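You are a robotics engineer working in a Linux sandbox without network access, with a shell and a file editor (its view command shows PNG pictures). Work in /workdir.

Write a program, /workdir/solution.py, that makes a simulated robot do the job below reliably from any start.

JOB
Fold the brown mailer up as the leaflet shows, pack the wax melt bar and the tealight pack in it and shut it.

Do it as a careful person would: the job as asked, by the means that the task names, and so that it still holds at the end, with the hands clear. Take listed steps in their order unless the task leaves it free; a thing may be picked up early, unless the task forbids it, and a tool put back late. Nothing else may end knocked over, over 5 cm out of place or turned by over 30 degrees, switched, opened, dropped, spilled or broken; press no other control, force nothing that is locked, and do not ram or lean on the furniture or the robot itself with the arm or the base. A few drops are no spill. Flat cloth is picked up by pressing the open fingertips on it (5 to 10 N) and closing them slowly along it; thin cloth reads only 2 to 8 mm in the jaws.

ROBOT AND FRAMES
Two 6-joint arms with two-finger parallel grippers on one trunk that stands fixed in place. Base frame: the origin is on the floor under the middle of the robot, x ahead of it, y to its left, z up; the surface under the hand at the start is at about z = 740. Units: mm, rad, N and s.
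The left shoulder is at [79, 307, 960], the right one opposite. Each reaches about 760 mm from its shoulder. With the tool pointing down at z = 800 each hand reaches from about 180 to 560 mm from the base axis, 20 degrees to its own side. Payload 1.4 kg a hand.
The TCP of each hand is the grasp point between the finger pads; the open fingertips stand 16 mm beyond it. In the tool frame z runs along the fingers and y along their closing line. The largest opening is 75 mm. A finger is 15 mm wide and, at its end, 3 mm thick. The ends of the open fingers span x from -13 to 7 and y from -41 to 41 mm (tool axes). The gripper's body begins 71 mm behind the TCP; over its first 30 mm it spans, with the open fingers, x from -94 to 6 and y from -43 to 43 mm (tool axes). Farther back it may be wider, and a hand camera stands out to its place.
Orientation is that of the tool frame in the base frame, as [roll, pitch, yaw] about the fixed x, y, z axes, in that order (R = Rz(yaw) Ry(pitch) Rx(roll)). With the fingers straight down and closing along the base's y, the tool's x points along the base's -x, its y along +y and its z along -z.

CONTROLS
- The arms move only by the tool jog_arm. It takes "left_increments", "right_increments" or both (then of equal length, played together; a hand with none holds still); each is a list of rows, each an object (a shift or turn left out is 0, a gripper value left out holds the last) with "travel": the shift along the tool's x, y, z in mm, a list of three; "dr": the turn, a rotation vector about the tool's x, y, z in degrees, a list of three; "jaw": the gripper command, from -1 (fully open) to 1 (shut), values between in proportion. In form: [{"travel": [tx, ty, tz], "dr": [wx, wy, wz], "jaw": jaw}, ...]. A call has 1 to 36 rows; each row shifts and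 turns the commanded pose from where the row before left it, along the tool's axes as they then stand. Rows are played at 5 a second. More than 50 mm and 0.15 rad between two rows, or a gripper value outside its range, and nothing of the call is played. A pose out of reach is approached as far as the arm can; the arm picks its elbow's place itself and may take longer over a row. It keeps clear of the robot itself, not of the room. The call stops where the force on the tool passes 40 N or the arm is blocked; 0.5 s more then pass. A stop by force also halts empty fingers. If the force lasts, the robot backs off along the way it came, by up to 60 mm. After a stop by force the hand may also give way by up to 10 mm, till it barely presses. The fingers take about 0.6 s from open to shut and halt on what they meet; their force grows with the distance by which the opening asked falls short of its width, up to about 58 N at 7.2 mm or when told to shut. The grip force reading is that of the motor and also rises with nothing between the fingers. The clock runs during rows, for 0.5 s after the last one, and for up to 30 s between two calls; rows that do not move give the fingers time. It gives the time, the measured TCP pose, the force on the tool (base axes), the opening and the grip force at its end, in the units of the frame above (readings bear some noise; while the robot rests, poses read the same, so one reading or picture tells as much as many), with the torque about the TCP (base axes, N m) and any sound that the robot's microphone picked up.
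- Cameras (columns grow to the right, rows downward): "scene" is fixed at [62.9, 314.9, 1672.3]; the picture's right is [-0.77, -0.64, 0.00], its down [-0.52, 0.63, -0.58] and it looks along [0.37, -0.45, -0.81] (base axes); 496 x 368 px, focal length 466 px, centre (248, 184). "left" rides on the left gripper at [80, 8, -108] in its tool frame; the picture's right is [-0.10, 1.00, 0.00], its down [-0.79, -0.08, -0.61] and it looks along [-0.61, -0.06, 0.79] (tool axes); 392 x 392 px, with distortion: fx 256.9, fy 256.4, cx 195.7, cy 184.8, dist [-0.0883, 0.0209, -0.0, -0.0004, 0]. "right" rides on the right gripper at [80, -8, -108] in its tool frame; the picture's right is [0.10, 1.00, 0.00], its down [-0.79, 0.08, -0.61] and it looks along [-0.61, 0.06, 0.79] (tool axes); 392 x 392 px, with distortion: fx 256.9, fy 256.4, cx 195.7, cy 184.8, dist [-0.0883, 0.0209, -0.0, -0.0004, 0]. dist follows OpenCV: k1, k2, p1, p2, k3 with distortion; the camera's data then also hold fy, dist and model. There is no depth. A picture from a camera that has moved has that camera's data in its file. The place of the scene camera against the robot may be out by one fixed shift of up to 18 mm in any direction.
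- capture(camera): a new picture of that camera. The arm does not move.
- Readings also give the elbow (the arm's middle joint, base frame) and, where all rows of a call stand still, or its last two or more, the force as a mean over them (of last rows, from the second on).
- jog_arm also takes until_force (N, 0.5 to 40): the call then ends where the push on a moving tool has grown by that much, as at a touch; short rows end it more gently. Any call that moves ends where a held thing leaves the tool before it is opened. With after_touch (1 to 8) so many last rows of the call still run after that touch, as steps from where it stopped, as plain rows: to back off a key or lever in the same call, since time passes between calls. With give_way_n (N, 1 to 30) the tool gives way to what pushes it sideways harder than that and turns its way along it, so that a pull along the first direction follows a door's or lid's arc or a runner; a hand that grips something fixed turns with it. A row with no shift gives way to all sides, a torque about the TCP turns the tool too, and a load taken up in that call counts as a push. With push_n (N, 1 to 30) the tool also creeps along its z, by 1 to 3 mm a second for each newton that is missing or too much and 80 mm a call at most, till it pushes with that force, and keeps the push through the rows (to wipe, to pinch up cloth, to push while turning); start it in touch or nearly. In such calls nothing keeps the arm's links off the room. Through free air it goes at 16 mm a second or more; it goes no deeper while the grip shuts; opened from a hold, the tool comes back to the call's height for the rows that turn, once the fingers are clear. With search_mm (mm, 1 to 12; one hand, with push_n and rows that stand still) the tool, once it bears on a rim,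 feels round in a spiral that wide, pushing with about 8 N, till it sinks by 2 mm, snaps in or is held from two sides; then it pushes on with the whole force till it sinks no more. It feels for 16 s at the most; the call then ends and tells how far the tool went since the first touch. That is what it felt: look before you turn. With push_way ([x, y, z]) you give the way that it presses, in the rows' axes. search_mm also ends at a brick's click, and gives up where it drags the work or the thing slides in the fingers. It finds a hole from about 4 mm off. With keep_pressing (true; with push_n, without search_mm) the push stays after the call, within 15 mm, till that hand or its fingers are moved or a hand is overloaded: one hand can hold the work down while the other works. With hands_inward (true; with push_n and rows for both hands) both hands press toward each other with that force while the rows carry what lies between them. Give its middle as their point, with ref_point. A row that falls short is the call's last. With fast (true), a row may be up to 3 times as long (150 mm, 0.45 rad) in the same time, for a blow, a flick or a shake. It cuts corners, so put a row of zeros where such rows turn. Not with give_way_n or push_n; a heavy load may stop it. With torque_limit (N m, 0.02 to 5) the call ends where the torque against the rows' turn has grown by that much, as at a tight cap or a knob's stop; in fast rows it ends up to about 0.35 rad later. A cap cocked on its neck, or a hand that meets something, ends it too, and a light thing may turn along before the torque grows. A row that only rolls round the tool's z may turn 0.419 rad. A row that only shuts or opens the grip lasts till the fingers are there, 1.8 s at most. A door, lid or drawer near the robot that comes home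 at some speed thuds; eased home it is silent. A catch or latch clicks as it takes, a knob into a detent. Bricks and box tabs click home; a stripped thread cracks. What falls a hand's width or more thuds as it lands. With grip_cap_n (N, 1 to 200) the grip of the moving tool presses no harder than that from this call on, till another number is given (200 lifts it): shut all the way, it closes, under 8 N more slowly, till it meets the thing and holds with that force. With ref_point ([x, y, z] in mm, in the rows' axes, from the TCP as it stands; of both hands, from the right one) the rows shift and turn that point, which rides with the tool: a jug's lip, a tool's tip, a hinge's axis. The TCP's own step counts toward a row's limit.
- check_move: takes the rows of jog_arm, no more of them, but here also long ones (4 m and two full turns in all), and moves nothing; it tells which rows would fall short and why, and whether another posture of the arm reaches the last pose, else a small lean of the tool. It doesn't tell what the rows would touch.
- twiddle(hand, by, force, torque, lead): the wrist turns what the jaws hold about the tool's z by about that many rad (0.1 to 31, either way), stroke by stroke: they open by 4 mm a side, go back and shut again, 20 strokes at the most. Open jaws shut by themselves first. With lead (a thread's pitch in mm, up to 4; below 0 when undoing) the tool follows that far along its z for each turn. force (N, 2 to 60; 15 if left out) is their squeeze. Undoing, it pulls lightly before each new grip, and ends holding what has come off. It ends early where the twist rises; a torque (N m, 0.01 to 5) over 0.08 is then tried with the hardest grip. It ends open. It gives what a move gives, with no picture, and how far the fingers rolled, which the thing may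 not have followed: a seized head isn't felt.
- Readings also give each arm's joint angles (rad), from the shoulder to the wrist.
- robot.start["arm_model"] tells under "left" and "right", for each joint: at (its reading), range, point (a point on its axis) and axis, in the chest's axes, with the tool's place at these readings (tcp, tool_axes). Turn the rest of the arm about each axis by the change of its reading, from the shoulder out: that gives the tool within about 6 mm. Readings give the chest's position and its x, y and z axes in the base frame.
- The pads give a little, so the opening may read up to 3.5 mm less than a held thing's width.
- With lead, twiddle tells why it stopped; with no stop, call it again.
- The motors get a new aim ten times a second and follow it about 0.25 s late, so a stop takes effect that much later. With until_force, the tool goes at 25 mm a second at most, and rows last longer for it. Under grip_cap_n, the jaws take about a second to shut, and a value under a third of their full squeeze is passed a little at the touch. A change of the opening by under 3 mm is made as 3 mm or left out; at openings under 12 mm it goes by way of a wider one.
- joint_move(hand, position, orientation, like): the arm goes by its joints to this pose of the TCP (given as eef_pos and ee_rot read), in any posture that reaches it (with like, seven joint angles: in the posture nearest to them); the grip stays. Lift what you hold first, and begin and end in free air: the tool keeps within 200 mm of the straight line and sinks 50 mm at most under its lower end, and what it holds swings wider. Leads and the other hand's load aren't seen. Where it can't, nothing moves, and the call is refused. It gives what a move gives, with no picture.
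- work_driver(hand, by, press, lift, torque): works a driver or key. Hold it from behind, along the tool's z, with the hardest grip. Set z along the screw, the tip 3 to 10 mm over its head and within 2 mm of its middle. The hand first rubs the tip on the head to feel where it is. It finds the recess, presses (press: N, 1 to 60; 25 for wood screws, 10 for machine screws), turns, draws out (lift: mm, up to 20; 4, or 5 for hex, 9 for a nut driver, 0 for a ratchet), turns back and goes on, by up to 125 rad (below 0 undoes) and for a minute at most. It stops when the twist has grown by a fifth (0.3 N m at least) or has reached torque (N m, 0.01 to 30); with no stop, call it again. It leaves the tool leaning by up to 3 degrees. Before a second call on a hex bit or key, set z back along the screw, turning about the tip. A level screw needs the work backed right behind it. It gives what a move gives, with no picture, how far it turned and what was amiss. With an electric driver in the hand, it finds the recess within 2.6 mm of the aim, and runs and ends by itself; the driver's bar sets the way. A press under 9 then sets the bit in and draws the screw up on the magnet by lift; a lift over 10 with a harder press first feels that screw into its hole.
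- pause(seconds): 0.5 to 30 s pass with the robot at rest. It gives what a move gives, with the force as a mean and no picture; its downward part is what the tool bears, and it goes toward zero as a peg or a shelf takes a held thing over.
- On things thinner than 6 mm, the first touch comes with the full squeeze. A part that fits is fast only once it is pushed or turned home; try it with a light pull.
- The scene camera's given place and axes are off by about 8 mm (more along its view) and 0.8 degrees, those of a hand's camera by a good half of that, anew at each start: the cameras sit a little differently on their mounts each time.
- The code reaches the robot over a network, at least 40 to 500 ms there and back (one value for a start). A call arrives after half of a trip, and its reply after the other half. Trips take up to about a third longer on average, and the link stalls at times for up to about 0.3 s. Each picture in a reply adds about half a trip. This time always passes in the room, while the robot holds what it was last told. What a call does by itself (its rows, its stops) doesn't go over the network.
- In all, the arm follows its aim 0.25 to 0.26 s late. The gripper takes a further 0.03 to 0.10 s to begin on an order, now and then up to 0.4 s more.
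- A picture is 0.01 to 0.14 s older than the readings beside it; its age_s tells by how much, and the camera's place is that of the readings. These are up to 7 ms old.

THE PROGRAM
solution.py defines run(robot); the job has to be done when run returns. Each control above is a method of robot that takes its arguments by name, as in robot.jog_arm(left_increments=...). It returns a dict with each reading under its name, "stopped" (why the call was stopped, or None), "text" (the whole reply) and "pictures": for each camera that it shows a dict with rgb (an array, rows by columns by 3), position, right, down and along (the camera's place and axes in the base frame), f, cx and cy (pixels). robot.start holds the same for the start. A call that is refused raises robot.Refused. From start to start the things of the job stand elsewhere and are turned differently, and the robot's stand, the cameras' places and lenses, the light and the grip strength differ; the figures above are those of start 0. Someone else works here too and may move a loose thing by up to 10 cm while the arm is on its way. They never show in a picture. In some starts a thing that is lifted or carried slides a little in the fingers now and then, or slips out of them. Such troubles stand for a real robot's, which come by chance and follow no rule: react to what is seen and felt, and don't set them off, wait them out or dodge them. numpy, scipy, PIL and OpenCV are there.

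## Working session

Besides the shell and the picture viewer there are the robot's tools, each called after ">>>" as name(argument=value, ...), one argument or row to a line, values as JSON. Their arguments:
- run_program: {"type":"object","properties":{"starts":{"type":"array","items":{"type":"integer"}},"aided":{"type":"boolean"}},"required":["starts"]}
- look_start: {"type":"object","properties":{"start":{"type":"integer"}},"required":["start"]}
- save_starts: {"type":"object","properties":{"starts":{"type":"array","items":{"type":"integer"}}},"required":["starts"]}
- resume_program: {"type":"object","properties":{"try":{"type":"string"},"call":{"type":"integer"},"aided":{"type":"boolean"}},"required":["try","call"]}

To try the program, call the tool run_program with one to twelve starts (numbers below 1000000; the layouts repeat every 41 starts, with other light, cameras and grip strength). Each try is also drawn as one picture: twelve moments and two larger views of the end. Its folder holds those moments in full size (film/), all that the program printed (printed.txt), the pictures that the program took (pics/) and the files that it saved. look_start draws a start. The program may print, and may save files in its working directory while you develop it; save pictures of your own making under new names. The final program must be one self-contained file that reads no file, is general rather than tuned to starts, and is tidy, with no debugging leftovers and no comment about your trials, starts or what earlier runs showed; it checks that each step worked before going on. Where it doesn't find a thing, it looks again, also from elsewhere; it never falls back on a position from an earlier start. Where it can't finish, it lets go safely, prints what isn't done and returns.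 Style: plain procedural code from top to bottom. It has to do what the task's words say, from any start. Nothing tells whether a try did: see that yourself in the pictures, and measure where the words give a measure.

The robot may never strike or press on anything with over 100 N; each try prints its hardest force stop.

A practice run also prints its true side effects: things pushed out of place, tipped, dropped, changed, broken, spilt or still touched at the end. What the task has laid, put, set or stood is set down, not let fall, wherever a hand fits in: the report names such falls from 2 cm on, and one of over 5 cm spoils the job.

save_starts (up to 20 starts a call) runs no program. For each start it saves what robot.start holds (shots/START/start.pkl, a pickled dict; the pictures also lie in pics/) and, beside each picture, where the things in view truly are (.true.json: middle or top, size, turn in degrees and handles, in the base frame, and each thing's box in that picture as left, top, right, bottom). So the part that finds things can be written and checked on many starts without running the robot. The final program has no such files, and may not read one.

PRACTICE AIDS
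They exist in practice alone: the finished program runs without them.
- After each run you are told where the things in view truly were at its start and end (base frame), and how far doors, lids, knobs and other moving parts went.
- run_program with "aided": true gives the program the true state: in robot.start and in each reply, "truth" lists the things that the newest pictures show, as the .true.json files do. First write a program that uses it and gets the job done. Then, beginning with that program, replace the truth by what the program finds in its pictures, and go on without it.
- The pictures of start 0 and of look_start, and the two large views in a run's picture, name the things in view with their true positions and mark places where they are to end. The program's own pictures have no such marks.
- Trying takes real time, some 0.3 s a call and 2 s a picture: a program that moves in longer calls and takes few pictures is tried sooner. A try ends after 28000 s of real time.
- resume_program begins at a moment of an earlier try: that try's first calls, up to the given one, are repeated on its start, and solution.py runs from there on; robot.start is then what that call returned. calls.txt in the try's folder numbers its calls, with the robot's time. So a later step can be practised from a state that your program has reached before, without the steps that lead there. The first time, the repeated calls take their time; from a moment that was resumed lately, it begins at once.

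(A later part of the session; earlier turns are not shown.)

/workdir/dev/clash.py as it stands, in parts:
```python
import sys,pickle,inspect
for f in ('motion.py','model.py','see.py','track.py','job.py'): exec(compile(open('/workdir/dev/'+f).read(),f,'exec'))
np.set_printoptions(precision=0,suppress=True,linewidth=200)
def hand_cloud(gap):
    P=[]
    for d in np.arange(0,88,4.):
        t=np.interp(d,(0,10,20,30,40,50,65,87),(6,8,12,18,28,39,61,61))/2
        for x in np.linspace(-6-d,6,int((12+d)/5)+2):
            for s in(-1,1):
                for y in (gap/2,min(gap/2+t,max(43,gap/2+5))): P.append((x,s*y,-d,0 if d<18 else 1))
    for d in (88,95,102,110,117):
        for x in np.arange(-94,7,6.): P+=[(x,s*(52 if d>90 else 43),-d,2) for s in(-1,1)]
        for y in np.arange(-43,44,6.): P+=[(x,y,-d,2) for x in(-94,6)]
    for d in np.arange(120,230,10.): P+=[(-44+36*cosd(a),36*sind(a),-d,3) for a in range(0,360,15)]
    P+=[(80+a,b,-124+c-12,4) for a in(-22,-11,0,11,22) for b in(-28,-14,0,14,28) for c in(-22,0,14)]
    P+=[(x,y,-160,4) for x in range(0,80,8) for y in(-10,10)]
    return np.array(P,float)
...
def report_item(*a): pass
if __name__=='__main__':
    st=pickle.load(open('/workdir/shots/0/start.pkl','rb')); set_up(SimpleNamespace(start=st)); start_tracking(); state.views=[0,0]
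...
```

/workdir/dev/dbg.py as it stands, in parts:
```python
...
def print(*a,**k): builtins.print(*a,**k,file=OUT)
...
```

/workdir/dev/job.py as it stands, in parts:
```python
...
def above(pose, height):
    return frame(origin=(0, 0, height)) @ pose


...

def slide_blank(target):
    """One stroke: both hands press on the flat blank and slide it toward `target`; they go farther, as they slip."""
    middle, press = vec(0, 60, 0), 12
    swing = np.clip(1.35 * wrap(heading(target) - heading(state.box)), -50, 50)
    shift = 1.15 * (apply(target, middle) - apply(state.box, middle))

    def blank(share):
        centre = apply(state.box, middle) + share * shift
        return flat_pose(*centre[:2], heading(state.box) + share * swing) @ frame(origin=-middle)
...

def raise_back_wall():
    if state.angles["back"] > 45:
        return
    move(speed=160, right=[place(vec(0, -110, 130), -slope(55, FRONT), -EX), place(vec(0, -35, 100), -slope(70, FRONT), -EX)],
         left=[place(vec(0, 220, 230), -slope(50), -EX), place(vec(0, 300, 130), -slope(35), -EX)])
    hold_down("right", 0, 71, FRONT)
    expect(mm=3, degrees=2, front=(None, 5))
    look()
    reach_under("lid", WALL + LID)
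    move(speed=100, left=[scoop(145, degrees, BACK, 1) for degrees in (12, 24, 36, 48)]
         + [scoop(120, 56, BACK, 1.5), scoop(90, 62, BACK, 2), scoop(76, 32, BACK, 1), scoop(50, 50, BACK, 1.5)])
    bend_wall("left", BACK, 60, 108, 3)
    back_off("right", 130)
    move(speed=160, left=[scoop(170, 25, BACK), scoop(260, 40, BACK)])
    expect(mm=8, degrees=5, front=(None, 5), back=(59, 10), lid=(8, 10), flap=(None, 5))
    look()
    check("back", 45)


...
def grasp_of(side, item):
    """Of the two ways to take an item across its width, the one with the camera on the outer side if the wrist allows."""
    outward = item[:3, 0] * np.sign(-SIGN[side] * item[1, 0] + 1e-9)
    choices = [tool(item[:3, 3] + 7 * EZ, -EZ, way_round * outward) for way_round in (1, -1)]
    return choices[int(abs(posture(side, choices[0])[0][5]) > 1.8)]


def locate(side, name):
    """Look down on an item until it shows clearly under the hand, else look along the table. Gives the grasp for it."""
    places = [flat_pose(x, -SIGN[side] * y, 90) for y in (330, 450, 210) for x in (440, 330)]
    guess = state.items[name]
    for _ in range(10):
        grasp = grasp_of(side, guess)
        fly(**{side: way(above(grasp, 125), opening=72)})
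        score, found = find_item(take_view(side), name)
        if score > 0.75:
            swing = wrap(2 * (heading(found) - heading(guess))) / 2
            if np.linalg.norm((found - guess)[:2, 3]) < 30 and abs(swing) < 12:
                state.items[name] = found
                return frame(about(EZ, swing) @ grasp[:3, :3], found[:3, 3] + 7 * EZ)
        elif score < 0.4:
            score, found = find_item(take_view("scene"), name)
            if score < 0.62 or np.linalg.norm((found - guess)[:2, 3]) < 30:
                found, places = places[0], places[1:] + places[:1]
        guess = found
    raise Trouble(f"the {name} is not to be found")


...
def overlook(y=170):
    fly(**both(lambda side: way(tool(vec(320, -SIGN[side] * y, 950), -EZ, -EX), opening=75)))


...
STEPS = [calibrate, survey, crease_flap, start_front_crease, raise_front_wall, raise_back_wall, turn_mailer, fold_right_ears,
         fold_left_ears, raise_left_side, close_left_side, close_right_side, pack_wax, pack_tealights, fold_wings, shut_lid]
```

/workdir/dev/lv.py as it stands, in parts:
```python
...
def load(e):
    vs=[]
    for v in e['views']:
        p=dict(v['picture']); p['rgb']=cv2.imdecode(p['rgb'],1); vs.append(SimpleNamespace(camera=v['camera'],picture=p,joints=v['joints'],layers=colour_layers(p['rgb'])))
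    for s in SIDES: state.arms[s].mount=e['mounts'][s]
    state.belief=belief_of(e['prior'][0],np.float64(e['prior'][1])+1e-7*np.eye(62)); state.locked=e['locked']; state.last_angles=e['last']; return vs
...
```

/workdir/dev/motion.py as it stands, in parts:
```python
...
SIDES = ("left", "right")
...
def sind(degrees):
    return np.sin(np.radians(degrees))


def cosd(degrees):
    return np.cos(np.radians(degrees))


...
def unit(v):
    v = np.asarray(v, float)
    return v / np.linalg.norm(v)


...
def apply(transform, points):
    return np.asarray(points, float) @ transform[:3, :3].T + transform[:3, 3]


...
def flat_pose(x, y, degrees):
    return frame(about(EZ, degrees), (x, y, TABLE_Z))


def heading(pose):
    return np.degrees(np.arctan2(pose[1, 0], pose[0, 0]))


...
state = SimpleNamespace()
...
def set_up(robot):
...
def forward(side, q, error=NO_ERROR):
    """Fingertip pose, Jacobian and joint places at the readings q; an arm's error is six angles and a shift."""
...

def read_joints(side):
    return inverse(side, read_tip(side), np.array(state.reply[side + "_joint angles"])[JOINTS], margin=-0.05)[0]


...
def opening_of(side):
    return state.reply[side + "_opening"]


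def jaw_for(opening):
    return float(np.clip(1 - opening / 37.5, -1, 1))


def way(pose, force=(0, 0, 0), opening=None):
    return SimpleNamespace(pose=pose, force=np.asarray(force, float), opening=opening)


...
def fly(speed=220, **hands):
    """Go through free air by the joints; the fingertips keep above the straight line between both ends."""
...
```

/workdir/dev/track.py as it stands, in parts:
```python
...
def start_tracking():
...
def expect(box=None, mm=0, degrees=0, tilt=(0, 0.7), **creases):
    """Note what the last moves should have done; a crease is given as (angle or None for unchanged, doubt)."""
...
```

```bash
cd /workdir/dev; grep -B12 -A6 "forearm on" ../runs/10[1-4]_*/dev.txt | cut -c1-220; grep -B4 "passed its limit" ../runs/10[1-4]_*/dev.txt | cut -c1-200;  sed -n 1,110p ../runs/105_start1003/calls.txt | awk '{printf "%s:%s:%s ",$1,$2,substr($4,1,3)}'
```

```text
../runs/104_start12/dev.txt-  L26 c228 q0.55 [385 4 y-92 t1] rbe=79
../runs/104_start12/dev.txt-    .tipped [384 8 y-92 t7] 
../runs/104_start12/dev.txt-  L27 c236 q0.59 [388 10 y-91] rbe=84 ro=44 rt=4
../runs/104_start12/dev.txt-    .rolled [388 10 y-91] rbe=90 ri=56 ro=90 rt=99
../runs/104_start12/dev.txt-    .rocked 0 [389 9 y-91] ri=106 rt=75
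../runs/104_start12/dev.txt-SOUND heard: click
../runs/104_start12/dev.txt-    .rocked 13 [389 9 y-91] ri=100 rt=80
../runs/104_start12/dev.txt-  L28 c258 q0.67 [390 7 y-91] 
../runs/104_start12/dev.txt-pack_wax 557 c258
../runs/104_start12/dev.txt-  item [346. 264.] 54 d [-3.  0.] 1
../runs/104_start12/dev.txt-IK left miss 1 lean 84 [-0.6, 1.09, 1.98, 1.35, 0.46, 2.02]
../runs/104_start12/dev.txt-IK left miss 1 lean 84 [-0.6, 1.27, 1.87, 1.27, 0.46, 2.02]
../runs/104_start12/dev.txt:STOP stopped in row 4 (left hand): the arm was blocked (forearm on something outside); the commanded pose is now the measured one
../runs/104_start12/dev.txt:TROUBLE a move was stopped: stopped in row 4 (left hand): the arm was blocked (forearm on something outside); the commanded pose is now the measured one
../runs/104_start12/dev.txt-IK left miss 1 lean 16 [-0.94, 0.99, 1.74, 1.5, 0.65, 2.02]
../runs/104_start12/dev.txt-IK left miss 1 lean 22 [-1.05, 0.53, 1.88, 1.5, 0.54, 2.02]
../runs/104_start12/dev.txt-  L29 c277 q0.52* [390 7 y-91] 
../runs/104_start12/dev.txt-pack_wax 599 c277
../runs/104_start12/dev.txt-  item [344. 260.] 54 d [-1.  0.] 0
../runs/104_start12/dev.txt-  L30 c287 q0.48 [390 7 y-91] 
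../runs/101_start20/dev.txt-  L38 c342 q0.53* [426 -11 y-91] llw=104 lid=22 | lt~81 li~99 llw~163
../runs/101_start20/dev.txt-fold_wings 763 c342
../runs/101_start20/dev.txt-shut_lid 763 c342
../runs/101_start20/dev.txt-  L39 c346 q0.29* [426 -11 y-91]  | lt~81 li~99 llw~163
../runs/101_start20/dev.txt:STOP stopped in row 6 (left hand): the force on the tool passed its limit at 43 N (the readings are from after the stop); the commanded pose is now the mea
../runs/101_start20/dev.txt:TROUBLE a move was stopped: stopped in row 6 (left hand): the force on the tool passed its limit at 43 N (the readings are from after the stop); the commanded pose is now t
../runs/101_start20/dev.txt-IK left miss 0 lean 7 [0.08, 1.38, 0.42, 1.44, 0.69, -0.02]
../runs/101_start20/dev.txt:STOP stopped in row 8 (left hand): the force on the tool passed its limit at 40 N (the readings are from after the stop); the commanded pose is now the mea
--
../runs/101_start22/dev.txt-STOP left hand out of reach, approached as far as the arm can: row 1 (row 1: the arm would meet the robot's body; short by 34.0 mm and 0.105 rad)
../runs/101_start22/dev.txt-STOP left hand out of reach, approached as far as the arm can: row 1 (row 1: the arm would meet the robot's body; short by 35.0 mm and 0.122 rad)
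../runs/101_start22/dev.txt-STOP left hand out of reach, approached as far as the arm can: row 1 (row 1: the arm would meet the robot's body; short by 37.0 mm and 0.122 rad)
../runs/101_start22/dev.txt-  L1 c15 q0.69 [336 -15 y-65]  | d[10 -1 -0]
../runs/101_start22/dev.txt:STOP stopped in row 12 (left hand): the force on the tool passed its limit at 40 N (the readings are from after the stop); the commanded pose is now the me
--
../runs/101_start41/dev.txt-raise_front_wall 140 c75
../runs/101_start41/dev.txt-IK left miss 0 lean 6 [0.83, 1.4, 0.42, 0.98, 1.41, 0.85]
../runs/101_start41/dev.txt-IK left miss 0 lean 6 [0.83, 1.43, 0.42, 0.95, 1.41, 0.85]
../runs/101_start41/dev.txt-    .peak [412 -196 y2] front=138 lfe=-6 rfe=-6
../runs/101_start41/dev.txt:STOP stopped in row 3 (left hand): the force on the tool passed its limit at 40 N (the readings are from after the stop); the commanded pose is now the mea
../runs/101_start41/dev.txt:TROUBLE a move was stopped: stopped in row 3 (left hand): the force on the tool passed its limit at 40 N (the readings are from after the stop); the commanded pose is now t
--
../runs/102_start1/dev.txt-survey 0 c0
../runs/102_start1/dev.txt-  L0 c4 q0.70* [310 -194 y-85]  | d[6 1 -0]
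../runs/102_start1/dev.txt-crease_flap 8 c4
../runs/102_start1/dev.txt:STOP stopped in row 11 (right hand): the force on the tool passed its limit at 40 N (the readings are from after the stop); the commanded pose is now the m
--
../runs/103_start19/dev.txt-  mount right 1.36
../runs/103_start19/dev.txt-survey 7 c3
../runs/103_start19/dev.txt-  L0 c7 q0.77* [368 9 y-53] 
../runs/103_start19/dev.txt-crease_flap 10 c7
../runs/103_start19/dev.txt:STOP stopped in row 10 (left hand): the force on the tool passed its limit at 40 N (the readings are from after the stop); the commanded pose is now the me
--
../runs/103_start23/dev.txt-  mount right 1.53
../runs/103_start23/dev.txt-survey 6 c3
../runs/103_start23/dev.txt-  L0 c7 q0.73* [364 -71 y-54] 
../runs/103_start23/dev.txt-crease_flap 8 c7
../runs/103_start23/dev.txt:STOP stopped in row 11 (left hand): the force on the tool passed its limit at 40 N (the readings are from after the stop); the commanded pose is now the me
--
../runs/104_start39/dev.txt-  L17 c150 q0.55 [409 -20 y-89] 
../runs/104_start39/dev.txt-  L18 c157 q0.59 [409 -20 y-89] 
../runs/104_start39/dev.txt-    .peak [410 -21 y-89] lfe=141
../runs/104_start39/dev.txt-  L19 c163 q0.59 [410 -21 y-89] lfe=83
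../runs/104_start39/dev.txt:STOP stopped in row 8 (left hand): the force on the tool passed its limit at 40 N (the readings are from after the stop); the commanded pose is now the mea
../runs/104_start39/dev.txt:TROUBLE a move was stopped: stopped in row 8 (left hand): the force on the tool passed its limit at 40 N (the readings are from after the stop); the commanded pose is now t
--
../runs/104_start5/dev.txt-  mount right 1.77
../runs/104_start5/dev.txt-survey 8 c3
../runs/104_start5/dev.txt-  L0 c7 q0.71* [478 6 y-63] 
../runs/104_start5/dev.txt-crease_flap 10 c7
../runs/104_start5/dev.txt:STOP stopped in row 11 (left hand): the force on the tool passed its limit at 40 N (the readings are from after the stop); the commanded pose is now the me
1:7.5:jog 2:7.6:cap 3:7.9:cap 4:8.8:jog 5:8.9:cap 6:9.1:cap 7:9.3:cap 8:28.2:jog 9:29.6:jog 10:33.3:jog 11:36.1:jog 12:36.2:cap 13:36.4:cap 14:40.3:jog 15:41.8:jog 16:45.0:jog 17:47.5:jog 18:47.6:cap 19:47.8:cap 20:50.8:jog 21:50.9:cap 22:51.0:cap 23:53.0:jog 24:54.4:jog 25:55.8:jog 26:57.0:jog 27:59.1:jog 28:60.3:jog 29:61.7:jog 30:63.5:jog 31:64.4:jog 32:67.2:jog 33:68.5:jog 34:70.9:jog 35:71.9:jog 36:73.4:jog 37:75.2:jog 38:76.0:jog 39:81.3:jog 40:82.5:jog 41:82.7:cap 42:82.9:cap 43:86.2:jog 44:87.8:jog 45:89.2:jog 46:90.7:jog 47:92.7:jog 48:94.1:jog 49:95.6:jog 50:96.8:jog 51:99.3:jog 52:101.4:jog 53:103.4:jog 54:105.4:jog 55:107.0:jog 56:108.9:jog 57:110.1:jog 58:112.1:jog 59:112.2:cap 60:112.4:cap 61:115.5:jog 62:117.8:jog 63:119.2:jog 64:120.5:jog 65:122.7:jog 66:124.1:jog 67:125.0:jog 68:128.0:jog 69:128.8:jog 70:131.1:jog 71:131.2:cap 72:131.4:cap 73:131.5:cap 74:163.8:jog 75:163.9:cap 76:164.1:cap 77:166.1:jog 78:167.5:jog 79:168.9:jog 80:170.2:jog 81:172.2:jog 82:173.2:jog 83:174.7:jog 84:176.5:jog 85:178.1:jog 86:180.8:jog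 87:182.0:jog 88:184.4:jog 89:185.5:jog 90:186.9:jog 91:188.7:jog 92:189.7:jog 93:194.9:jog 94:196.2:jog 95:196.3:cap 96:196.4:cap 97:199.3:jog 98:200.5:jog 99:202.8:jog 100:203.7:joi 101:205.1:jog 102:206.4:jog 103:208.6:jog 104:209.5:joi 105:211.1:jog 106:211.9:jog 107:214.6:jog 108:215.4:jog 109:217.5:jog 110:217.6:cap 
```

View /workdir/runs/105_start1003/film.png

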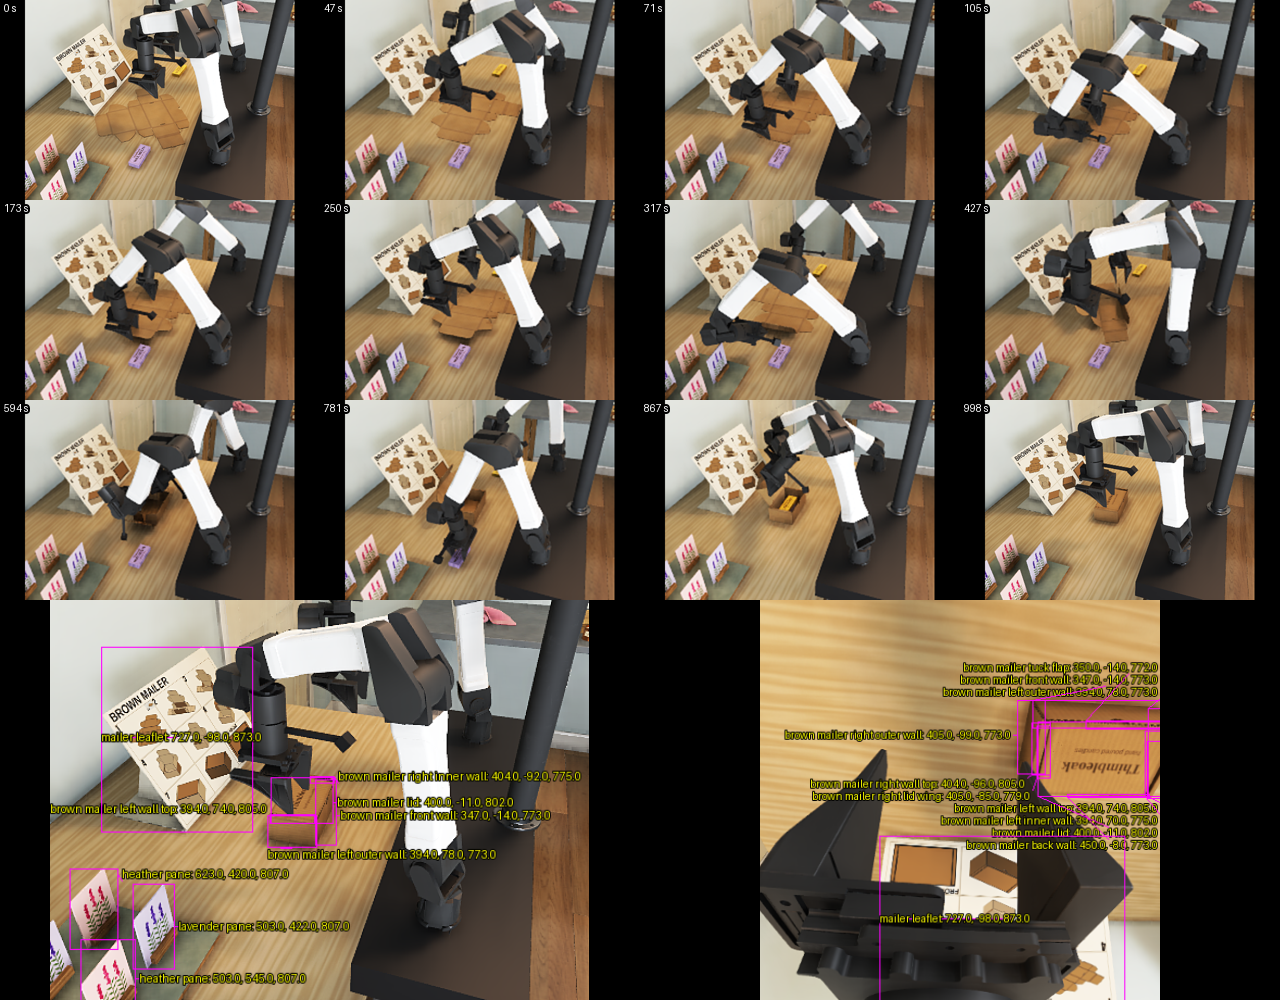

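```bash
cd /workdir; python3 - <<'EOF'
import json,glob
seen=set()
for k in range(40):
    T={}
    for f in glob.glob(f'shots/{k}/pics/*.true.json')+glob.glob(f'shots/{k}/*.true.json'):
        j=json.load(open(f)); j=j if isinstance(j,list) else j.get('things',j)
        for t in j:
            T.setdefault(t['name'],set()).add(tuple(t['centre']))
            if t['name'] not in seen and not t['name'].startswith('brown'): seen.add(t['name']); print('   ',t)
    print(k,{n[:8]:sorted(v)[0][:2] for n,v in T.items() if not n.startswith('brown')})
EOF
```

```text
    {'name': 'wax melt bar', 'centre': [420.0, 176.0, 749.0], 'size': [100.0, 42.0, 18.0], 'yaw': -83.0, 'tilt': 0, 'foot_top_z': [740.0, 758.0], 'box': [134, 299, 182, 354]}Traceback (most recent call last):
  File "<stdin>", line 8, in <module>
KeyError: 'centre'
```

View /workdir/runs/105_start1003/film/06_317s.png

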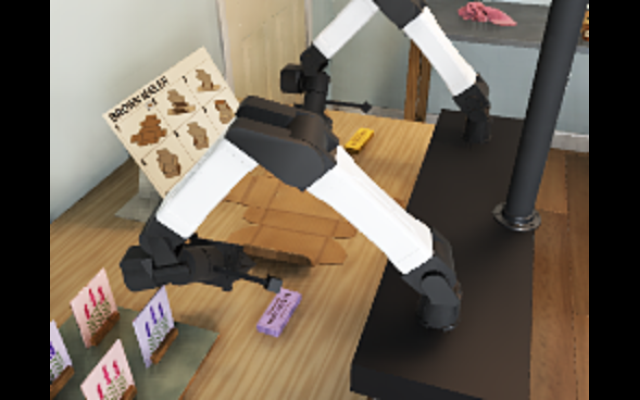

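```bash
cd /workdir; python3 - <<'EOF'
import json,glob
seen=set()
for k in range(40):
    T={}
    for f in glob.glob(f'shots/{k}/pics/*.true.json')+glob.glob(f'shots/{k}/*.true.json'):
        j=json.load(open(f)); j=j if isinstance(j,list) else j.get('things',j)
        for t in j:
            if 'centre' not in t: continue
            T.setdefault(t['name'],set()).add(tuple(t['centre']))
            if t['name'] not in seen and not t['name'].startswith('brown'): seen.add(t['name']); print('   ',t)
    print(k,' '.join('%s%s'%(n[:4],[int(c) for c in sorted(v)[0][:2]]) for n,v in sorted(T.items()) if not n.startswith('brown')))
EOF
cd dev; python3 - <<'EOF'
import pickle,numpy as np
st=pickle.load(open('/workdir/shots/0/start.pkl','rb')); print(st['arm_model']['left'])
EOF
```

```text
    {'name': 'wax melt bar', 'centre': [420.0, 176.0, 749.0], 'size': [100.0, 42.0, 18.0], 'yaw': -83.0, 'tilt': 0, 'foot_top_z': [740.0, 758.0], 'box': [134, 299, 182, 354]}
    {'name': 'tealight pack', 'centre': [465.0, -420.0, 749.0], 'size': [120.0, 42.0, 19.0], 'yaw': -99.0, 'tilt': 0, 'foot_top_z': [740.0, 759.0], 'box': [288, 125, 332, 161]}
    {'name': 'lavender pane', 'centre': [603.0, 370.0, 807.0], 'size': [87.0, 3.0, 112.0], 'yaw': -90.0, 'tilt': 0, 'foot_top_z': [751.0, 863.0], 'box': [0, 304, 42, 360]}
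    {'name': 'heather pane', 'centre': [603.0, 495.0, 807.0], 'size': [87.0, 3.0, 112.0], 'yaw': -90.0, 'tilt': 0, 'foot_top_z': [751.0, 863.0]}
0 heat[603, 495] lave[603, 370] teal[465, -420] wax [420, 176]
1 heat[553, 495] lave[553, 370] teal[425, -410] wax [412, 173]
2 teal[355, -368] wax [368, 229]
3 teal[397, -419] wax [384, 268]
4 teal[419, -413] wax [430, 238]
5 heat[653, 545] lave[653, 420] teal[471, -382] wax [496, 259]
6 teal[449, -391] wax [472, 248]
7 teal[418, -358] wax [386, 268]
8 teal[427, -265] wax [454, 403]
9 teal[421, -362] wax [401, 260]
10 heat[603, 645] lave[603, 520] teal[438, -280] wax [474, 361]
11 teal[377, -415] wax [361, 231]
12 teal[375, -413] wax [349, 264]
13 teal[379, -358] wax [414, 246]
14 teal[502, -295] wax [489, 319]
15 teal[350, -312] wax [365, 366]
16 teal[428, -404] wax [430, 258]
17 heat[553, 645] lave[553, 520] teal[404, -252] wax [400, 350]
18 teal[462, -363] wax [465, 289]
19 teal[371, -387] wax [342, 278]
20 teal[427, -384] wax [424, 264]
21 teal[483, -423] wax [520, 213]
22 teal[441, -310] wax [447, 361]
23 teal[423, -386] wax [387, 266]
24 lave[603, 470] teal[423, -340] wax [466, 329]
25 teal[375, -389] wax [330, 231]
26 teal[392, -364] wax [391, 209]
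27 lave[653, 520] teal[480, -256] wax [525, 331]
28 teal[498, -380] wax [498, 240]
29 teal[380, -339] wax [404, 312]
30 teal[476, -328] wax [464, 330]
31 teal[407, -413] wax [387, 236]
32 teal[338, -366] wax [329, 240]
33 heat[553, 645] lave[553, 520] teal[391, -307] wax [407, 372]
34 teal[404, -362] wax [370, 265]
35 teal[482, -339] wax [470, 294]
36 teal[408, -414] wax [372, 253]
37 teal[405, -258] wax [419, 374]
38 teal[347, -339] wax [351, 295]
39 teal[371, -345] wax [426, 281]
{'at': [-0.37367, 0.13422, 0.0, 1.81619, 1.20794, 1.57882, -0.36425], 'range': [[-2.58309, 3.01942], [-1.53589, 2.05949], [0.0, 0.0], [0.03491, 3.05433], [-1.53589, 1.53589], [0.03491, 3.10669], [-2.05949, 2.05949]], 'point': [[60.0, 300.0, -40.9], [78.6, 307.3, 0.0], [78.6, 307.3, 0.0], [111.5, 320.2, 261.6], [344.1, 411.4, 226.6], [379.7, 425.3, 151.9], [342.2, 411.0, 117.3]], 'axis': [[0.0, 0.0, -1.0], [-0.3651, 0.931, 0.0], [0.0, 0.0, 0.0], [-0.3651, 0.931, 0.0], [-0.3651, 0.931, 0.0], [0.9309, 0.365, -0.0167], [0.0185, -0.0014, 0.9998]], 'slides': [False, False, False, False, False, False, False], 'tcp': [295.8, 410.8, -12.9], 'tool_axes': [[-0.9998, -0.0093, 0.0185], [-0.0093, 1.0, 0.0016], [-0.0185, 0.0014, -0.9998]]}
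```

```bash
cd /workdir/dev; cat > panes.py <<'EOF'
import pickle,glob,re,sys
out={}
for d in sorted(glob.glob('../runs/10[1-4]_start*')):
    try: LOG,_=pickle.load(open(d+'/log.pkl','rb'))
    except Exception as e: continue
    k=int(d.split('start')[1])%41
    P=[[int(c) for c in L['seen']['lavender pane']['centre'][:2]] for L in LOG if 'lavender pane' in L['seen']]
    H=[[int(c) for c in L['seen']['heather pane']['centre'][:2]] for L in LOG if 'heather pane' in L['seen']]
    Lf=[L['seen']['mailer leaflet'] for L in LOG if 'mailer leaflet' in L['seen']]
    ms=[L['seen']['brown mailer'] for L in LOG if L['step']=='crease_flap']
    txt=open(d+'/dev.txt').read()
    print(d[8:],k,'lav',P[:1],P[-1:] if P[:1]!=P[-1:] else '','hea',H[-1:],'leaf',Lf[-1]['centre'] if Lf else '', 'blank',[int(c) for c in ms[-2]['centre'][:2]],ms[-2]['yaw'],'FLAP'*txt.count('flap panel does not'),'FRONT'*txt.count('front panel does not'),'wax',[int(c) for c in LOG[0]['seen']['wax melt bar']['centre'][:2]] if 'wax melt bar' in LOG[0]['seen'] else '')
    if Lf: out['leaf']=Lf[-1]
print(out)
EOF
python3 panes.py
```

```text
101_start1 1 lav [[553, 370]]  hea [[553, 495]] leaf [798.0, -180.0, 873.0] blank [395, -178] -1.0   wax [412, 173]
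101_start15 15 lav [[503, 520]]  hea [[623, 520]] leaf  blank [399, -71] 5.0   wax [365, 366]
101_start20 20 lav [[553, 420]]  hea [] leaf [782.0, -69.0, 873.0] blank [414, -101] -2.0   wax [424, 264]
101_start22 22 lav [[603, 520]]  hea [] leaf [851.0, 33.0, 873.0] blank [404, -68] 6.0  FRONT wax [447, 361]
101_start26 26 lav [[553, 420]]  hea [[673, 420]] leaf [814.0, -64.0, 873.0] blank [404, -142] 1.0   wax [391, 209]
101_start28 28 lav [[653, 420]]  hea [[773, 420]] leaf [868.0, -70.0, 873.0] blank [401, -123] 2.0   wax [498, 240]
101_start30 30 lav [[603, 470]]  hea [] leaf  blank [410, -63] 3.0   wax [464, 330]
101_start32 32 lav [[503, 420]]  hea [] leaf [747.0, -69.0, 873.0] blank [403, -125] 5.0   wax [329, 240]
101_start35 35 lav [[653, 470]]  hea [] leaf [887.0, 34.0, 873.0] blank [408, -79] 6.0   wax [470, 294]
101_start41 0 lav [[603, 370]]  hea [[603, 495]] leaf  blank [412, -190] 4.0   wax [420, 176]
101_start5 5 lav [[653, 420]]  hea [[653, 545]] leaf  blank [409, -102] 6.0   wax [496, 259]
101_start8 8 lav [[603, 570]]  hea [] leaf [861.0, 86.0, 873.0] blank [416, -24] 8.0   wax [454, 403]
102_start1 1 lav [[553, 370]]  hea [[553, 495]] leaf [798.0, -180.0, 873.0] blank [401, -166] -4.0 FLAP  wax [412, 173]
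102_start10 10 lav [[603, 520]]  hea [[723, 520]] leaf  blank [410, -39] 5.0   wax [474, 361]
102_start11 11 lav [[503, 420]]  hea [[503, 545]] leaf [716.0, -101.0, 873.0] blank [396, -113] 2.0 FLAP  wax [361, 231]
102_start13 13 lav [[553, 420]]  hea [] leaf [801.0, -17.0, 873.0] blank [407, -102] 4.0   wax [414, 246]
102_start2 2 lav [[503, 420]]  hea [] leaf  blank [412, -118] 5.0  FRONT wax [368, 229]
102_start26 26 lav [[553, 420]]  hea [[673, 420]] leaf [814.0, -64.0, 873.0] blank [404, -127] 0.0   wax [391, 209]
102_start4 4 lav [[603, 420]]  hea [[723, 420]] leaf [859.0, -129.0, 873.0] blank [404, -104] 3.0 FLAP  wax [430, 238]
102_start41 0 lav [[603, 370]]  hea [[603, 495]] leaf [847.0, -181.0, 873.0] blank [411, -174] 4.0 FLAP  wax [420, 176]
102_start6 6 lav [[603, 420]]  hea [] leaf  blank [389, -104] 1.0   wax [472, 248]
102_start7 7 lav [[553, 420]]  hea [[553, 545]] leaf [791.0, -78.0, 873.0] blank [394, -72] 7.0   wax [386, 268]
102_start8 8 lav [[603, 570]]  hea [] leaf  blank [415, -24] 8.0   wax [454, 403]
102_start9 9 lav [[553, 420]]  hea [] leaf [804.0, -51.0, 873.0] blank [407, -87] 6.0   wax [401, 260]
103_start13 13 lav [[553, 420]]  hea [] leaf [801.0, -17.0, 873.0] blank [405, -105] 4.0 FLAP  wax [414, 246]
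103_start14 14 lav []  hea [] leaf [879.0, 39.0, 873.0] blank [408, -55] 8.0   wax [489, 319]
103_start16 16 lav []  hea [] leaf  blank [416, -83] 3.0   wax [430, 258]
103_start17 17 lav [[553, 520]]  hea [[553, 645]] leaf  blank [397, -13] 2.0   wax [400, 350]
103_start18 18 lav [[603, 470]]  hea [[603, 595]] leaf [828.0, 8.0, 873.0] blank [407, -72] 5.0  FRONTFRONT wax [465, 289]
103_start19 19 lav [[503, 420]] [[503, 422]] hea [[503, 545]] leaf [722.0, -98.0, 873.0] blank [403, -83] 3.0 FLAP  wax [342, 278]
103_start21 21 lav [[653, 370]]  hea [] leaf  blank [394, -130] 4.0   wax [520, 213]
103_start23 23 lav [[553, 420]]  hea [] leaf  blank [407, -76] 5.0   wax [387, 266]
103_start24 24 lav [[603, 470]]  hea [] leaf  blank [403, -69] 2.0   wax [466, 329]
103_start25 25 lav [[503, 420]]  hea [] leaf  blank [410, -115] 5.0   wax [330, 231]
103_start29 29 lav [[553, 470]]  hea [] leaf  blank [402, -62] -1.0   wax [404, 312]
103_start41 0 lav [[603, 370]]  hea [[723, 370]] leaf [847.0, -181.0, 873.0] blank [402, -165] -1.0   wax [420, 176]
104_start12 12 lav [[503, 420]]  hea [[623, 420]] leaf [721.0, -107.0, 873.0] blank [401, -76] 5.0   wax [349, 264]
104_start18 18 lav [[603, 470]]  hea [] leaf  blank [416, -68] 3.0   wax [465, 289]
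104_start20 20 lav [[553, 420]]  hea [] leaf [782.0, -69.0, 873.0] blank [400, -76] -1.0   wax [424, 264]
104_start22 22 lav [[603, 520]]  hea [] leaf  blank [396, -69] 5.0   wax [447, 361]
104_start3 3 lav [[553, 420]]  hea [[553, 545]] leaf  blank [401, -75] 5.0   wax [384, 268]
104_start31 31 lav [[553, 420]]  hea [] leaf  blank [413, -104] 4.0   wax [387, 236]
104_start33 33 lav [[673, 645]] [[553, 520]] hea [[673, 520]] leaf  blank [400, -71] -2.0   wax [407, 372]
104_start36 36 lav [[553, 420]]  hea [] leaf [777.0, -54.0, 873.0] blank [406, -87] 5.0   wax [372, 253]
104_start37 37 lav [[553, 570]]  hea [] leaf [812.0, 116.0, 873.0] blank [405, -8] 2.0   wax [419, 374]
104_start38 38 lav [[503, 470]]  hea [] leaf [741.0, -76.0, 873.0] blank [415, -62] 5.0   wax [351, 295]
104_start39 39 lav [[553, 470]]  hea [] leaf [748.0, -61.0, 873.0] blank [399, -77] 4.0   wax [426, 281]
104_start5 5 lav [[653, 420]]  hea [[653, 545]] leaf  blank [418, -68] 4.0   wax [496, 259]
{'leaf': {'name': 'mailer leaflet', 'centre': [748.0, -61.0, 873.0], 'size': [420.0, 193.0, 265.0], 'yaw': -103.0, 'tilt': 0, 'foot_top_z': [740.0, 1005.0], 'call': 394}}
```

```bash
cd /workdir/dev; cat > room.py <<'EOF'
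# offline: clearance of the arms from the panes and the leaflet, and the elbow's bend
import sys,pickle,inspect
for f in ('motion.py','model.py','see.py','track.py','job.py'): exec(compile(open('/workdir/dev/'+f).read(),f,'exec'))
src=open('/workdir/dev/clash.py').read(); exec(src[src.index('def hand_cloud'):src.index('PART=')])
np.set_printoptions(precision=0,suppress=True,linewidth=200)
def cyl(a,b,r):
    z=unit(b-a); x=unit(np.cross(z,(0.3,0.5,0.8))); y=np.cross(z,x)
    return np.array([p+r*(cosd(t)*x+sind(t)*y) for p in np.linspace(a,b,int(np.linalg.norm(b-a)/5)+2) for t in range(0,360,15)])
def cloud(side,q,gap):
    pose,J,P=forward(side,q); ax=J[3:].T
    return np.vstack([apply(pose,hand_cloud(gap)[:,:3]),cyl(P[4]-5*ax[4],P[4]+45*ax[4],30),cyl(P[3]-35*ax[3],P[3]+35*ax[3],30),cyl(P[3],P[4]+20*ax[4],25),cyl(P[2],P[3],28)])
def pane_gap(W):
    return min(np.linalg.norm(np.maximum(abs(W-(x,y,801))-(1.5,43.5,62),0),axis=1).min() for x,y in ((PANE[0],PANE[1]),(PANE[0],PANE[1]+125),(PANE[0]+120,PANE[1])))
TRACE={s:[] for s in SIDES}; _order=order_for; STRICT=False; OUTL=[]
def order_for(side,q,force=np.zeros(3)):
    TRACE[side].append(q); return _order(side,q,force)
def play(rows,**o):
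    line=[f.lineno for f in inspect.stack() if f.filename=='job.py'][::-1]
    for side in rows:
        arm=state.arms[side]; T=TRACE[side]
        for r in rows[side]:
            if r[1] is not None: arm.jaw=jaw_for(r[1])
        if T:
            g=min(pane_gap(cloud(side,q,(1-arm.jaw)*37.5)) for q in T) if side=='left' else 999
            e=min(q[2] for q in T)
            if g<GAP: OUTL.append('%s %s PANE %.0f'%(s.__name__,line,g))
            if e<ELB: OUTL.append('%s %s %s elbow %.2f'%(s.__name__,line,side[0],e))
        TRACE[side]=[]; state.reply[side+"_opening"]=41 if s.__name__[:4]=="pack" else 4
    state.clicks+=1; return True
exec(src[src.index('def read_joints'):src.index("if __name__")].replace('def locate','def _locate'))
def locate(side,name):
    g=grasp_of(side,state.items[name]); fly(**{side: way(above(g,125), opening=72)}); return g
def simulate(pane,wax,tea,off=(0,0,0),names=(),gap=25,elb=0.6):
    global s,PANE,GAP,ELB,print
    PANE,GAP,ELB=pane,gap,elb; OUTL.clear(); keep=print; print=lambda *a:None
    st=pickle.load(open('/workdir/shots/0/start.pkl','rb')); set_up(SimpleNamespace(start=st)); start_tracking(); state.views=[0,0]; s=survey
    state.items={'tealight pack':flat_pose(*tea),'wax melt bar':flat_pose(*wax)}
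    overlook()
    def slide(target): expect(box=flat_pose(target[0,3]+off[0],target[1,3]+off[1],heading(target)+off[2]))
    globals()['slide_blank']=slide; expect(box=flat_pose(400,0,-90))
    for s in STEPS[2:]:
        try: s()
        except Trouble as t: OUTL.append('T %s'%t)
        if s.__name__=='raise_back_wall': expect(back=(54,3),lid=(2,2))
        if names and s.__name__==names[-1]: break
    print=keep
    return list(OUTL)
if __name__=='__main__':
    for a in (((503,420),(342,278,86),(371,-387,83),(-2,-8,0)),((503,420),(342,278,86),(371,-387,83),(-4,-1,2)),((553,370),(412,173,86),(425,-410,83)),((653,520),(525,331,101),(480,-256,79))):
        print(a); print('\n'.join('   '+l for l in simulate(*a)))
EOF
sed -i 's/^_x//' room.py; time python3 room.py 2>&1 | tail -80; sed -n '/^crease_flap/,/^start_front/p' ../runs/103_start13/dev.txt
```

```text
((503, 420), (342, 278, 86), (371, -387, 83), (-2, -8, 0))
   crease_flap [223, 198] PANE 0
   crease_flap [223, 199] PANE 1
   crease_flap [228, 55] PANE 13
   shut_lid [940, 876] l elbow 0.42
   shut_lid [942] l elbow 0.48
((503, 420), (342, 278, 86), (371, -387, 83), (-4, -1, 2))
   crease_flap [223, 198] PANE 13
   crease_flap [223, 199] PANE 12
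   crease_flap [228, 55] PANE 17
   shut_lid [940, 876] l elbow 0.42
   shut_lid [942] l elbow 0.48
((553, 370), (412, 173, 86), (425, -410, 83))
   start_front_crease [245] l elbow 0.42
   pack_wax [741, 731, 657] l elbow 0.42
   pack_wax [741, 731, 657] l elbow 0.42
   shut_lid [940, 876] l elbow 0.42
   shut_lid [941, 902, 888] l elbow 0.59
   shut_lid [941, 902, 888] l elbow 0.59
   shut_lid [941, 902, 888] l elbow 0.59
   shut_lid [941, 912] l elbow 0.59
   shut_lid [942] l elbow 0.42
((653, 520), (525, 331, 101), (480, -256, 79))
   shut_lid [940, 876] l elbow 0.42
   shut_lid [942] l elbow 0.48
crease_flap 9 c7
  L1 c13 q0.63 [341 -31 y-93] 
  L2 c19 q0.47 [329 -62 y-61] 
  L3 c25 q0.62 [389 -81 y-19] 
  L4 c31 q0.68 [403 -93 y4] 
  L5 c34 q0.73 [403 -93 y4] 
  L6 c54 q0.79 [403 -93 y4] back=6
    .peak [405 -105 y4 t7] flap=94
  L7 c72 q0.53 [405 -105 y4 t7] flap=52 | d[-3 8 0]
TROUBLE the flap panel does not stay folded
IK left miss 0 lean 8 [-0.58, 0.57, 1.45, 1.5, 0.78, -0.56]
  L8 c85 q0.54* [405 -105 y4 t7] 
crease_flap 144 c85
start_front_crease 144 c85
real	1m50.133s
user	1m47.943s
sys	0m0.207s
```

```bash
cd /workdir/dev; grep -n "margin" motion.py track.py job.py dbg.py see.py; sed -n '/^def inverse/,/^def tip/p' motion.py; sed -n '/^def scoop/,/^def start_front_crease/p' job.py; sed -n '/^def locate/,/^def in_box/p' job.py; for r in 103 104; do python3 - <<EOF
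import pickle,glob
for d in sorted(glob.glob('../runs/${r}_start*')):
    LOG,_=pickle.load(open(d+'/log.pkl','rb')); S=LOG[-1]['seen']; t=open(d+'/dev.txt').read()
    print(d[8:],[round(S[n]['now']) for n in ('left top','left inner','right top','right inner')],t.count('.pressed'),end=' | ')
EOF
done; tail -45 ../runs/105_start40/calls.txt | awk '{printf "%s:%s:%s ",$1,$2,substr($4,1,3)}'
```

```text
motion.py:131:def inverse(side, pose, q, error=NO_ERROR, margin=0.035):
motion.py:133:    low, high = state.arms[side].limits.T + [[margin], [-margin]]
motion.py:159:    return inverse(side, read_tip(side), np.array(state.reply[side + "_joint angles"])[JOINTS], margin=-0.05)[0]
track.py:136:        for angle, margin in trials:
track.py:139:            if found.score > best.score + margin and found.matched[number] > 0.3 * found.seen[number]:
dbg.py:74:    order = inverse(side, arm.aim, q, margin=-0.05)[0]
def inverse(side, pose, q, error=NO_ERROR, margin=0.035):
    """Joint angles for a fingertip pose; where it is out of reach the lean gives way, not the place."""
    low, high = state.arms[side].limits.T + [[margin], [-margin]]
    low = np.maximum(low, [-9, -9, 0.42, -9, -9, -9])
    weight = vec(1, 1, 1, 25, 25, 25)
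    q = np.clip(q, low, high)
    for _ in range(60):
        now, jacobian, _ = forward(side, q, error)
        miss = np.r_[pose[:3, 3] - now[:3, 3], cv2.Rodrigues(pose[:3, :3] @ now[:3, :3].T)[0].ravel()]
        jacobian = jacobian * weight[:, None]
        for _ in range(3):
            step = np.linalg.solve(jacobian.T @ jacobian + 2.0 * np.eye(6), jacobian.T @ (miss * weight))
            stuck = ((q <= low) & (step < 0)) | ((q >= high) & (step > 0))
            if not stuck.any():
                break
            jacobian[:, stuck] = 0
        q = np.clip(q + step * min(1.0, 0.3 / (np.abs(step).max() + 1e-9)), low, high)
        if np.abs(step).max() < 1e-4:
            break
    return q, np.linalg.norm(miss[:3]), np.degrees(np.linalg.norm(miss[3:]))


def read_tip(side):
    rotation = Rotation.from_euler("xyz", state.reply[side + "_ee_rot"]).as_matrix()
    return frame(rotation, state.reply[side + "_eef_pos"]) @ TIP


def read_joints(side):
    return inverse(side, read_tip(side), np.array(state.reply[side + "_joint angles"])[JOINTS], margin=-0.05)[0]


def tip(side):
def scoop(radius, degrees, end, force=0.0):
    """Shut fingers that come from behind the lid, at a place measured from the front or back crease."""
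    point = vec(0, end * HALF_DEPTH, 1.5) + radius * slope(degrees)
    return place(point, -slope(np.interp(point[2], (5, 40), (42, 35))), -EX, force * slope(degrees + 90), 0)


def reach_under(panel, edge, depth=14):
    """Slip the left fingertips between the table and the raised edge of the lid or its flap."""
    low = np.degrees(np.clip(0.35 * corner(panel, (0, HALF_DEPTH + edge))[2] - 1, 2, 7) / edge)
    move(speed=140, left=[scoop(edge + 55, 20, BACK), scoop(edge + 35, 7, BACK), scoop(edge + 20, low, BACK)])
    move(speed=50, left=scoop(edge - depth, low, BACK))


def bend_wall(side, end, start, peak, hold, beyond=0.0, radius=47):
    """Push a wall or the tuck flap over from outside and keep it there while the crease sets."""
    def finger(degrees, force=0.0):
        point = on_wall(0, degrees, radius, end) - 5 * slope(degrees + 90, end) + beyond * EY
        return place(point, -slope(42 if degrees < 40 else 38, end), -EX, force * slope(degrees + 90, end), 0)

    force = peak / 25
    move(speed=70, **{side: [finger(a, force * a / peak) for a in np.linspace(start, peak, 8)]})
    for _ in range(2):
        behind = (goal(side) - tip(side))[:3, 3] @ state.box[:3, :3] @ slope(peak + 90, end)
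        force += np.clip(0.25 * behind, -3, 3)
        move(rest=2 * hold, **{side: finger(peak, force)})
    peek('peak')
    move(speed=80, **{side: [finger(a) for a in np.linspace(peak - 10, 45, 6)]})


def crease_flap():
    if state.angles["flap"] > 50:
        return
    bring_blank()
    lift_lid()
    reach_under("flap", WALL + LID + FLAP, 18)
    back_off("right", 40)
    hold_down("right", 178, 48, FRONT, 14)
    bend_wall("left", BACK, 14, 122, 3, WALL + LID, 42)
    back_off("right", 90)
    back_off("left", 90)
    expect(mm=5, degrees=3, back=(3, 3), lid=(2, 3), flap=(65, 15))
    look()
    check("flap", 50)


def start_front_crease():
def locate(side, name):
    """Look down on an item until it shows clearly under the hand, else look along the table. Gives the grasp for it."""
    places = [flat_pose(x, -SIGN[side] * y, 90) for y in (330, 450, 210) for x in (440, 330)]
    guess = state.items[name]
    for _ in range(10):
        grasp = grasp_of(side, guess)
        fly(**{side: way(above(grasp, 125), opening=72)})
        score, found = find_item(take_view(side), name)
        if score > 0.75:
            swing = wrap(2 * (heading(found) - heading(guess))) / 2
            if np.linalg.norm((found - guess)[:2, 3]) < 30 and abs(swing) < 12:
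                state.items[name] = found
                return frame(about(EZ, swing) @ grasp[:3, :3], found[:3, 3] + 7 * EZ)
        elif score < 0.4:
            score, found = find_item(take_view("scene"), name)
            if score < 0.62 or np.linalg.norm((found - guess)[:2, 3]) < 30:
                found, places = places[0], places[1:] + places[:1]
        guess = found
    raise Trouble(f"the {name} is not to be found")


def in_box(side, x, y, height):
103_start13 [92, 87, 80, 99] 1 | 103_start14 [79, 100, 82, 98] 1 | 103_start16 [80, 100, 80, 99] 1 | 103_start17 [80, 99, 79, 100] 1 | 103_start18 [81, 99, 80, 99] 1 | 103_start19 [81, 98, 80, 100] 1 | 103_start21 [93, 87, 94, 86] 1 | 103_start23 [80, 99, 80, 99] 1 | 103_start24 [81, 98, 80, 99] 1 | 103_start25 [90, 90, 80, 99] 1 | 103_start29 [80, 99, 80, 99] 1 | 103_start41 [79, 100, 81, 99] 1 | 104_start12 [81, 99, 80, 99] 1 | 104_start18 [81, 98, 80, 99] 1 | 104_start20 [79, 100, 79, 100] 1 | 104_start22 [93, 87, 81, 99] 1 | 104_start3 [82, 97, 80, 99] 1 | 104_start31 [79, 100, 81, 98] 1 | 104_start33 [81, 98, 80, 99] 1 | 104_start36 [79, 100, 80, 99] 1 | 104_start37 [82, 97, 80, 99] 1 | 104_start38 [80, 99, 81, 98] 1 | 104_start39 [80, 99, 80, 99] 1 | 104_start5 [92, 87, 80, 99] 1 | 366:790.2:cap 367:795.2:jog 368:796.8:jog 369:796.9:cap 370:797.2:cap 371:801.9:jog 372:804.0:jog 373:805.4:jog 374:806.7:jog 375:809.0:jog 376:809.9:joi 377:811.2:jog 378:812.5:jog 379:815.5:jog 380:816.3:joi 381:817.6:jog 382:818.5:jog 383:821.2:jog 384:822.1:jog 385:825.9:jog 386:826.0:cap 387:826.3:cap 388:826.6:cap 389:838.5:jog 390:838.7:cap 391:839.0:cap 392:845.1:jog 393:845.3:cap 394:845.6:cap 395:850.9:jog 396:855.4:jog 397:858.1:jog 398:860.3:jog 399:860.5:cap 400:860.8:cap 401:864.5:jog 402:866.8:jog 403:868.1:jog 404:869.4:jog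 405:871.8:jog 406:873.1:jog 407:874.0:jog 408:876.7:jog 409:877.6:jog 410:882.3:jog 
```

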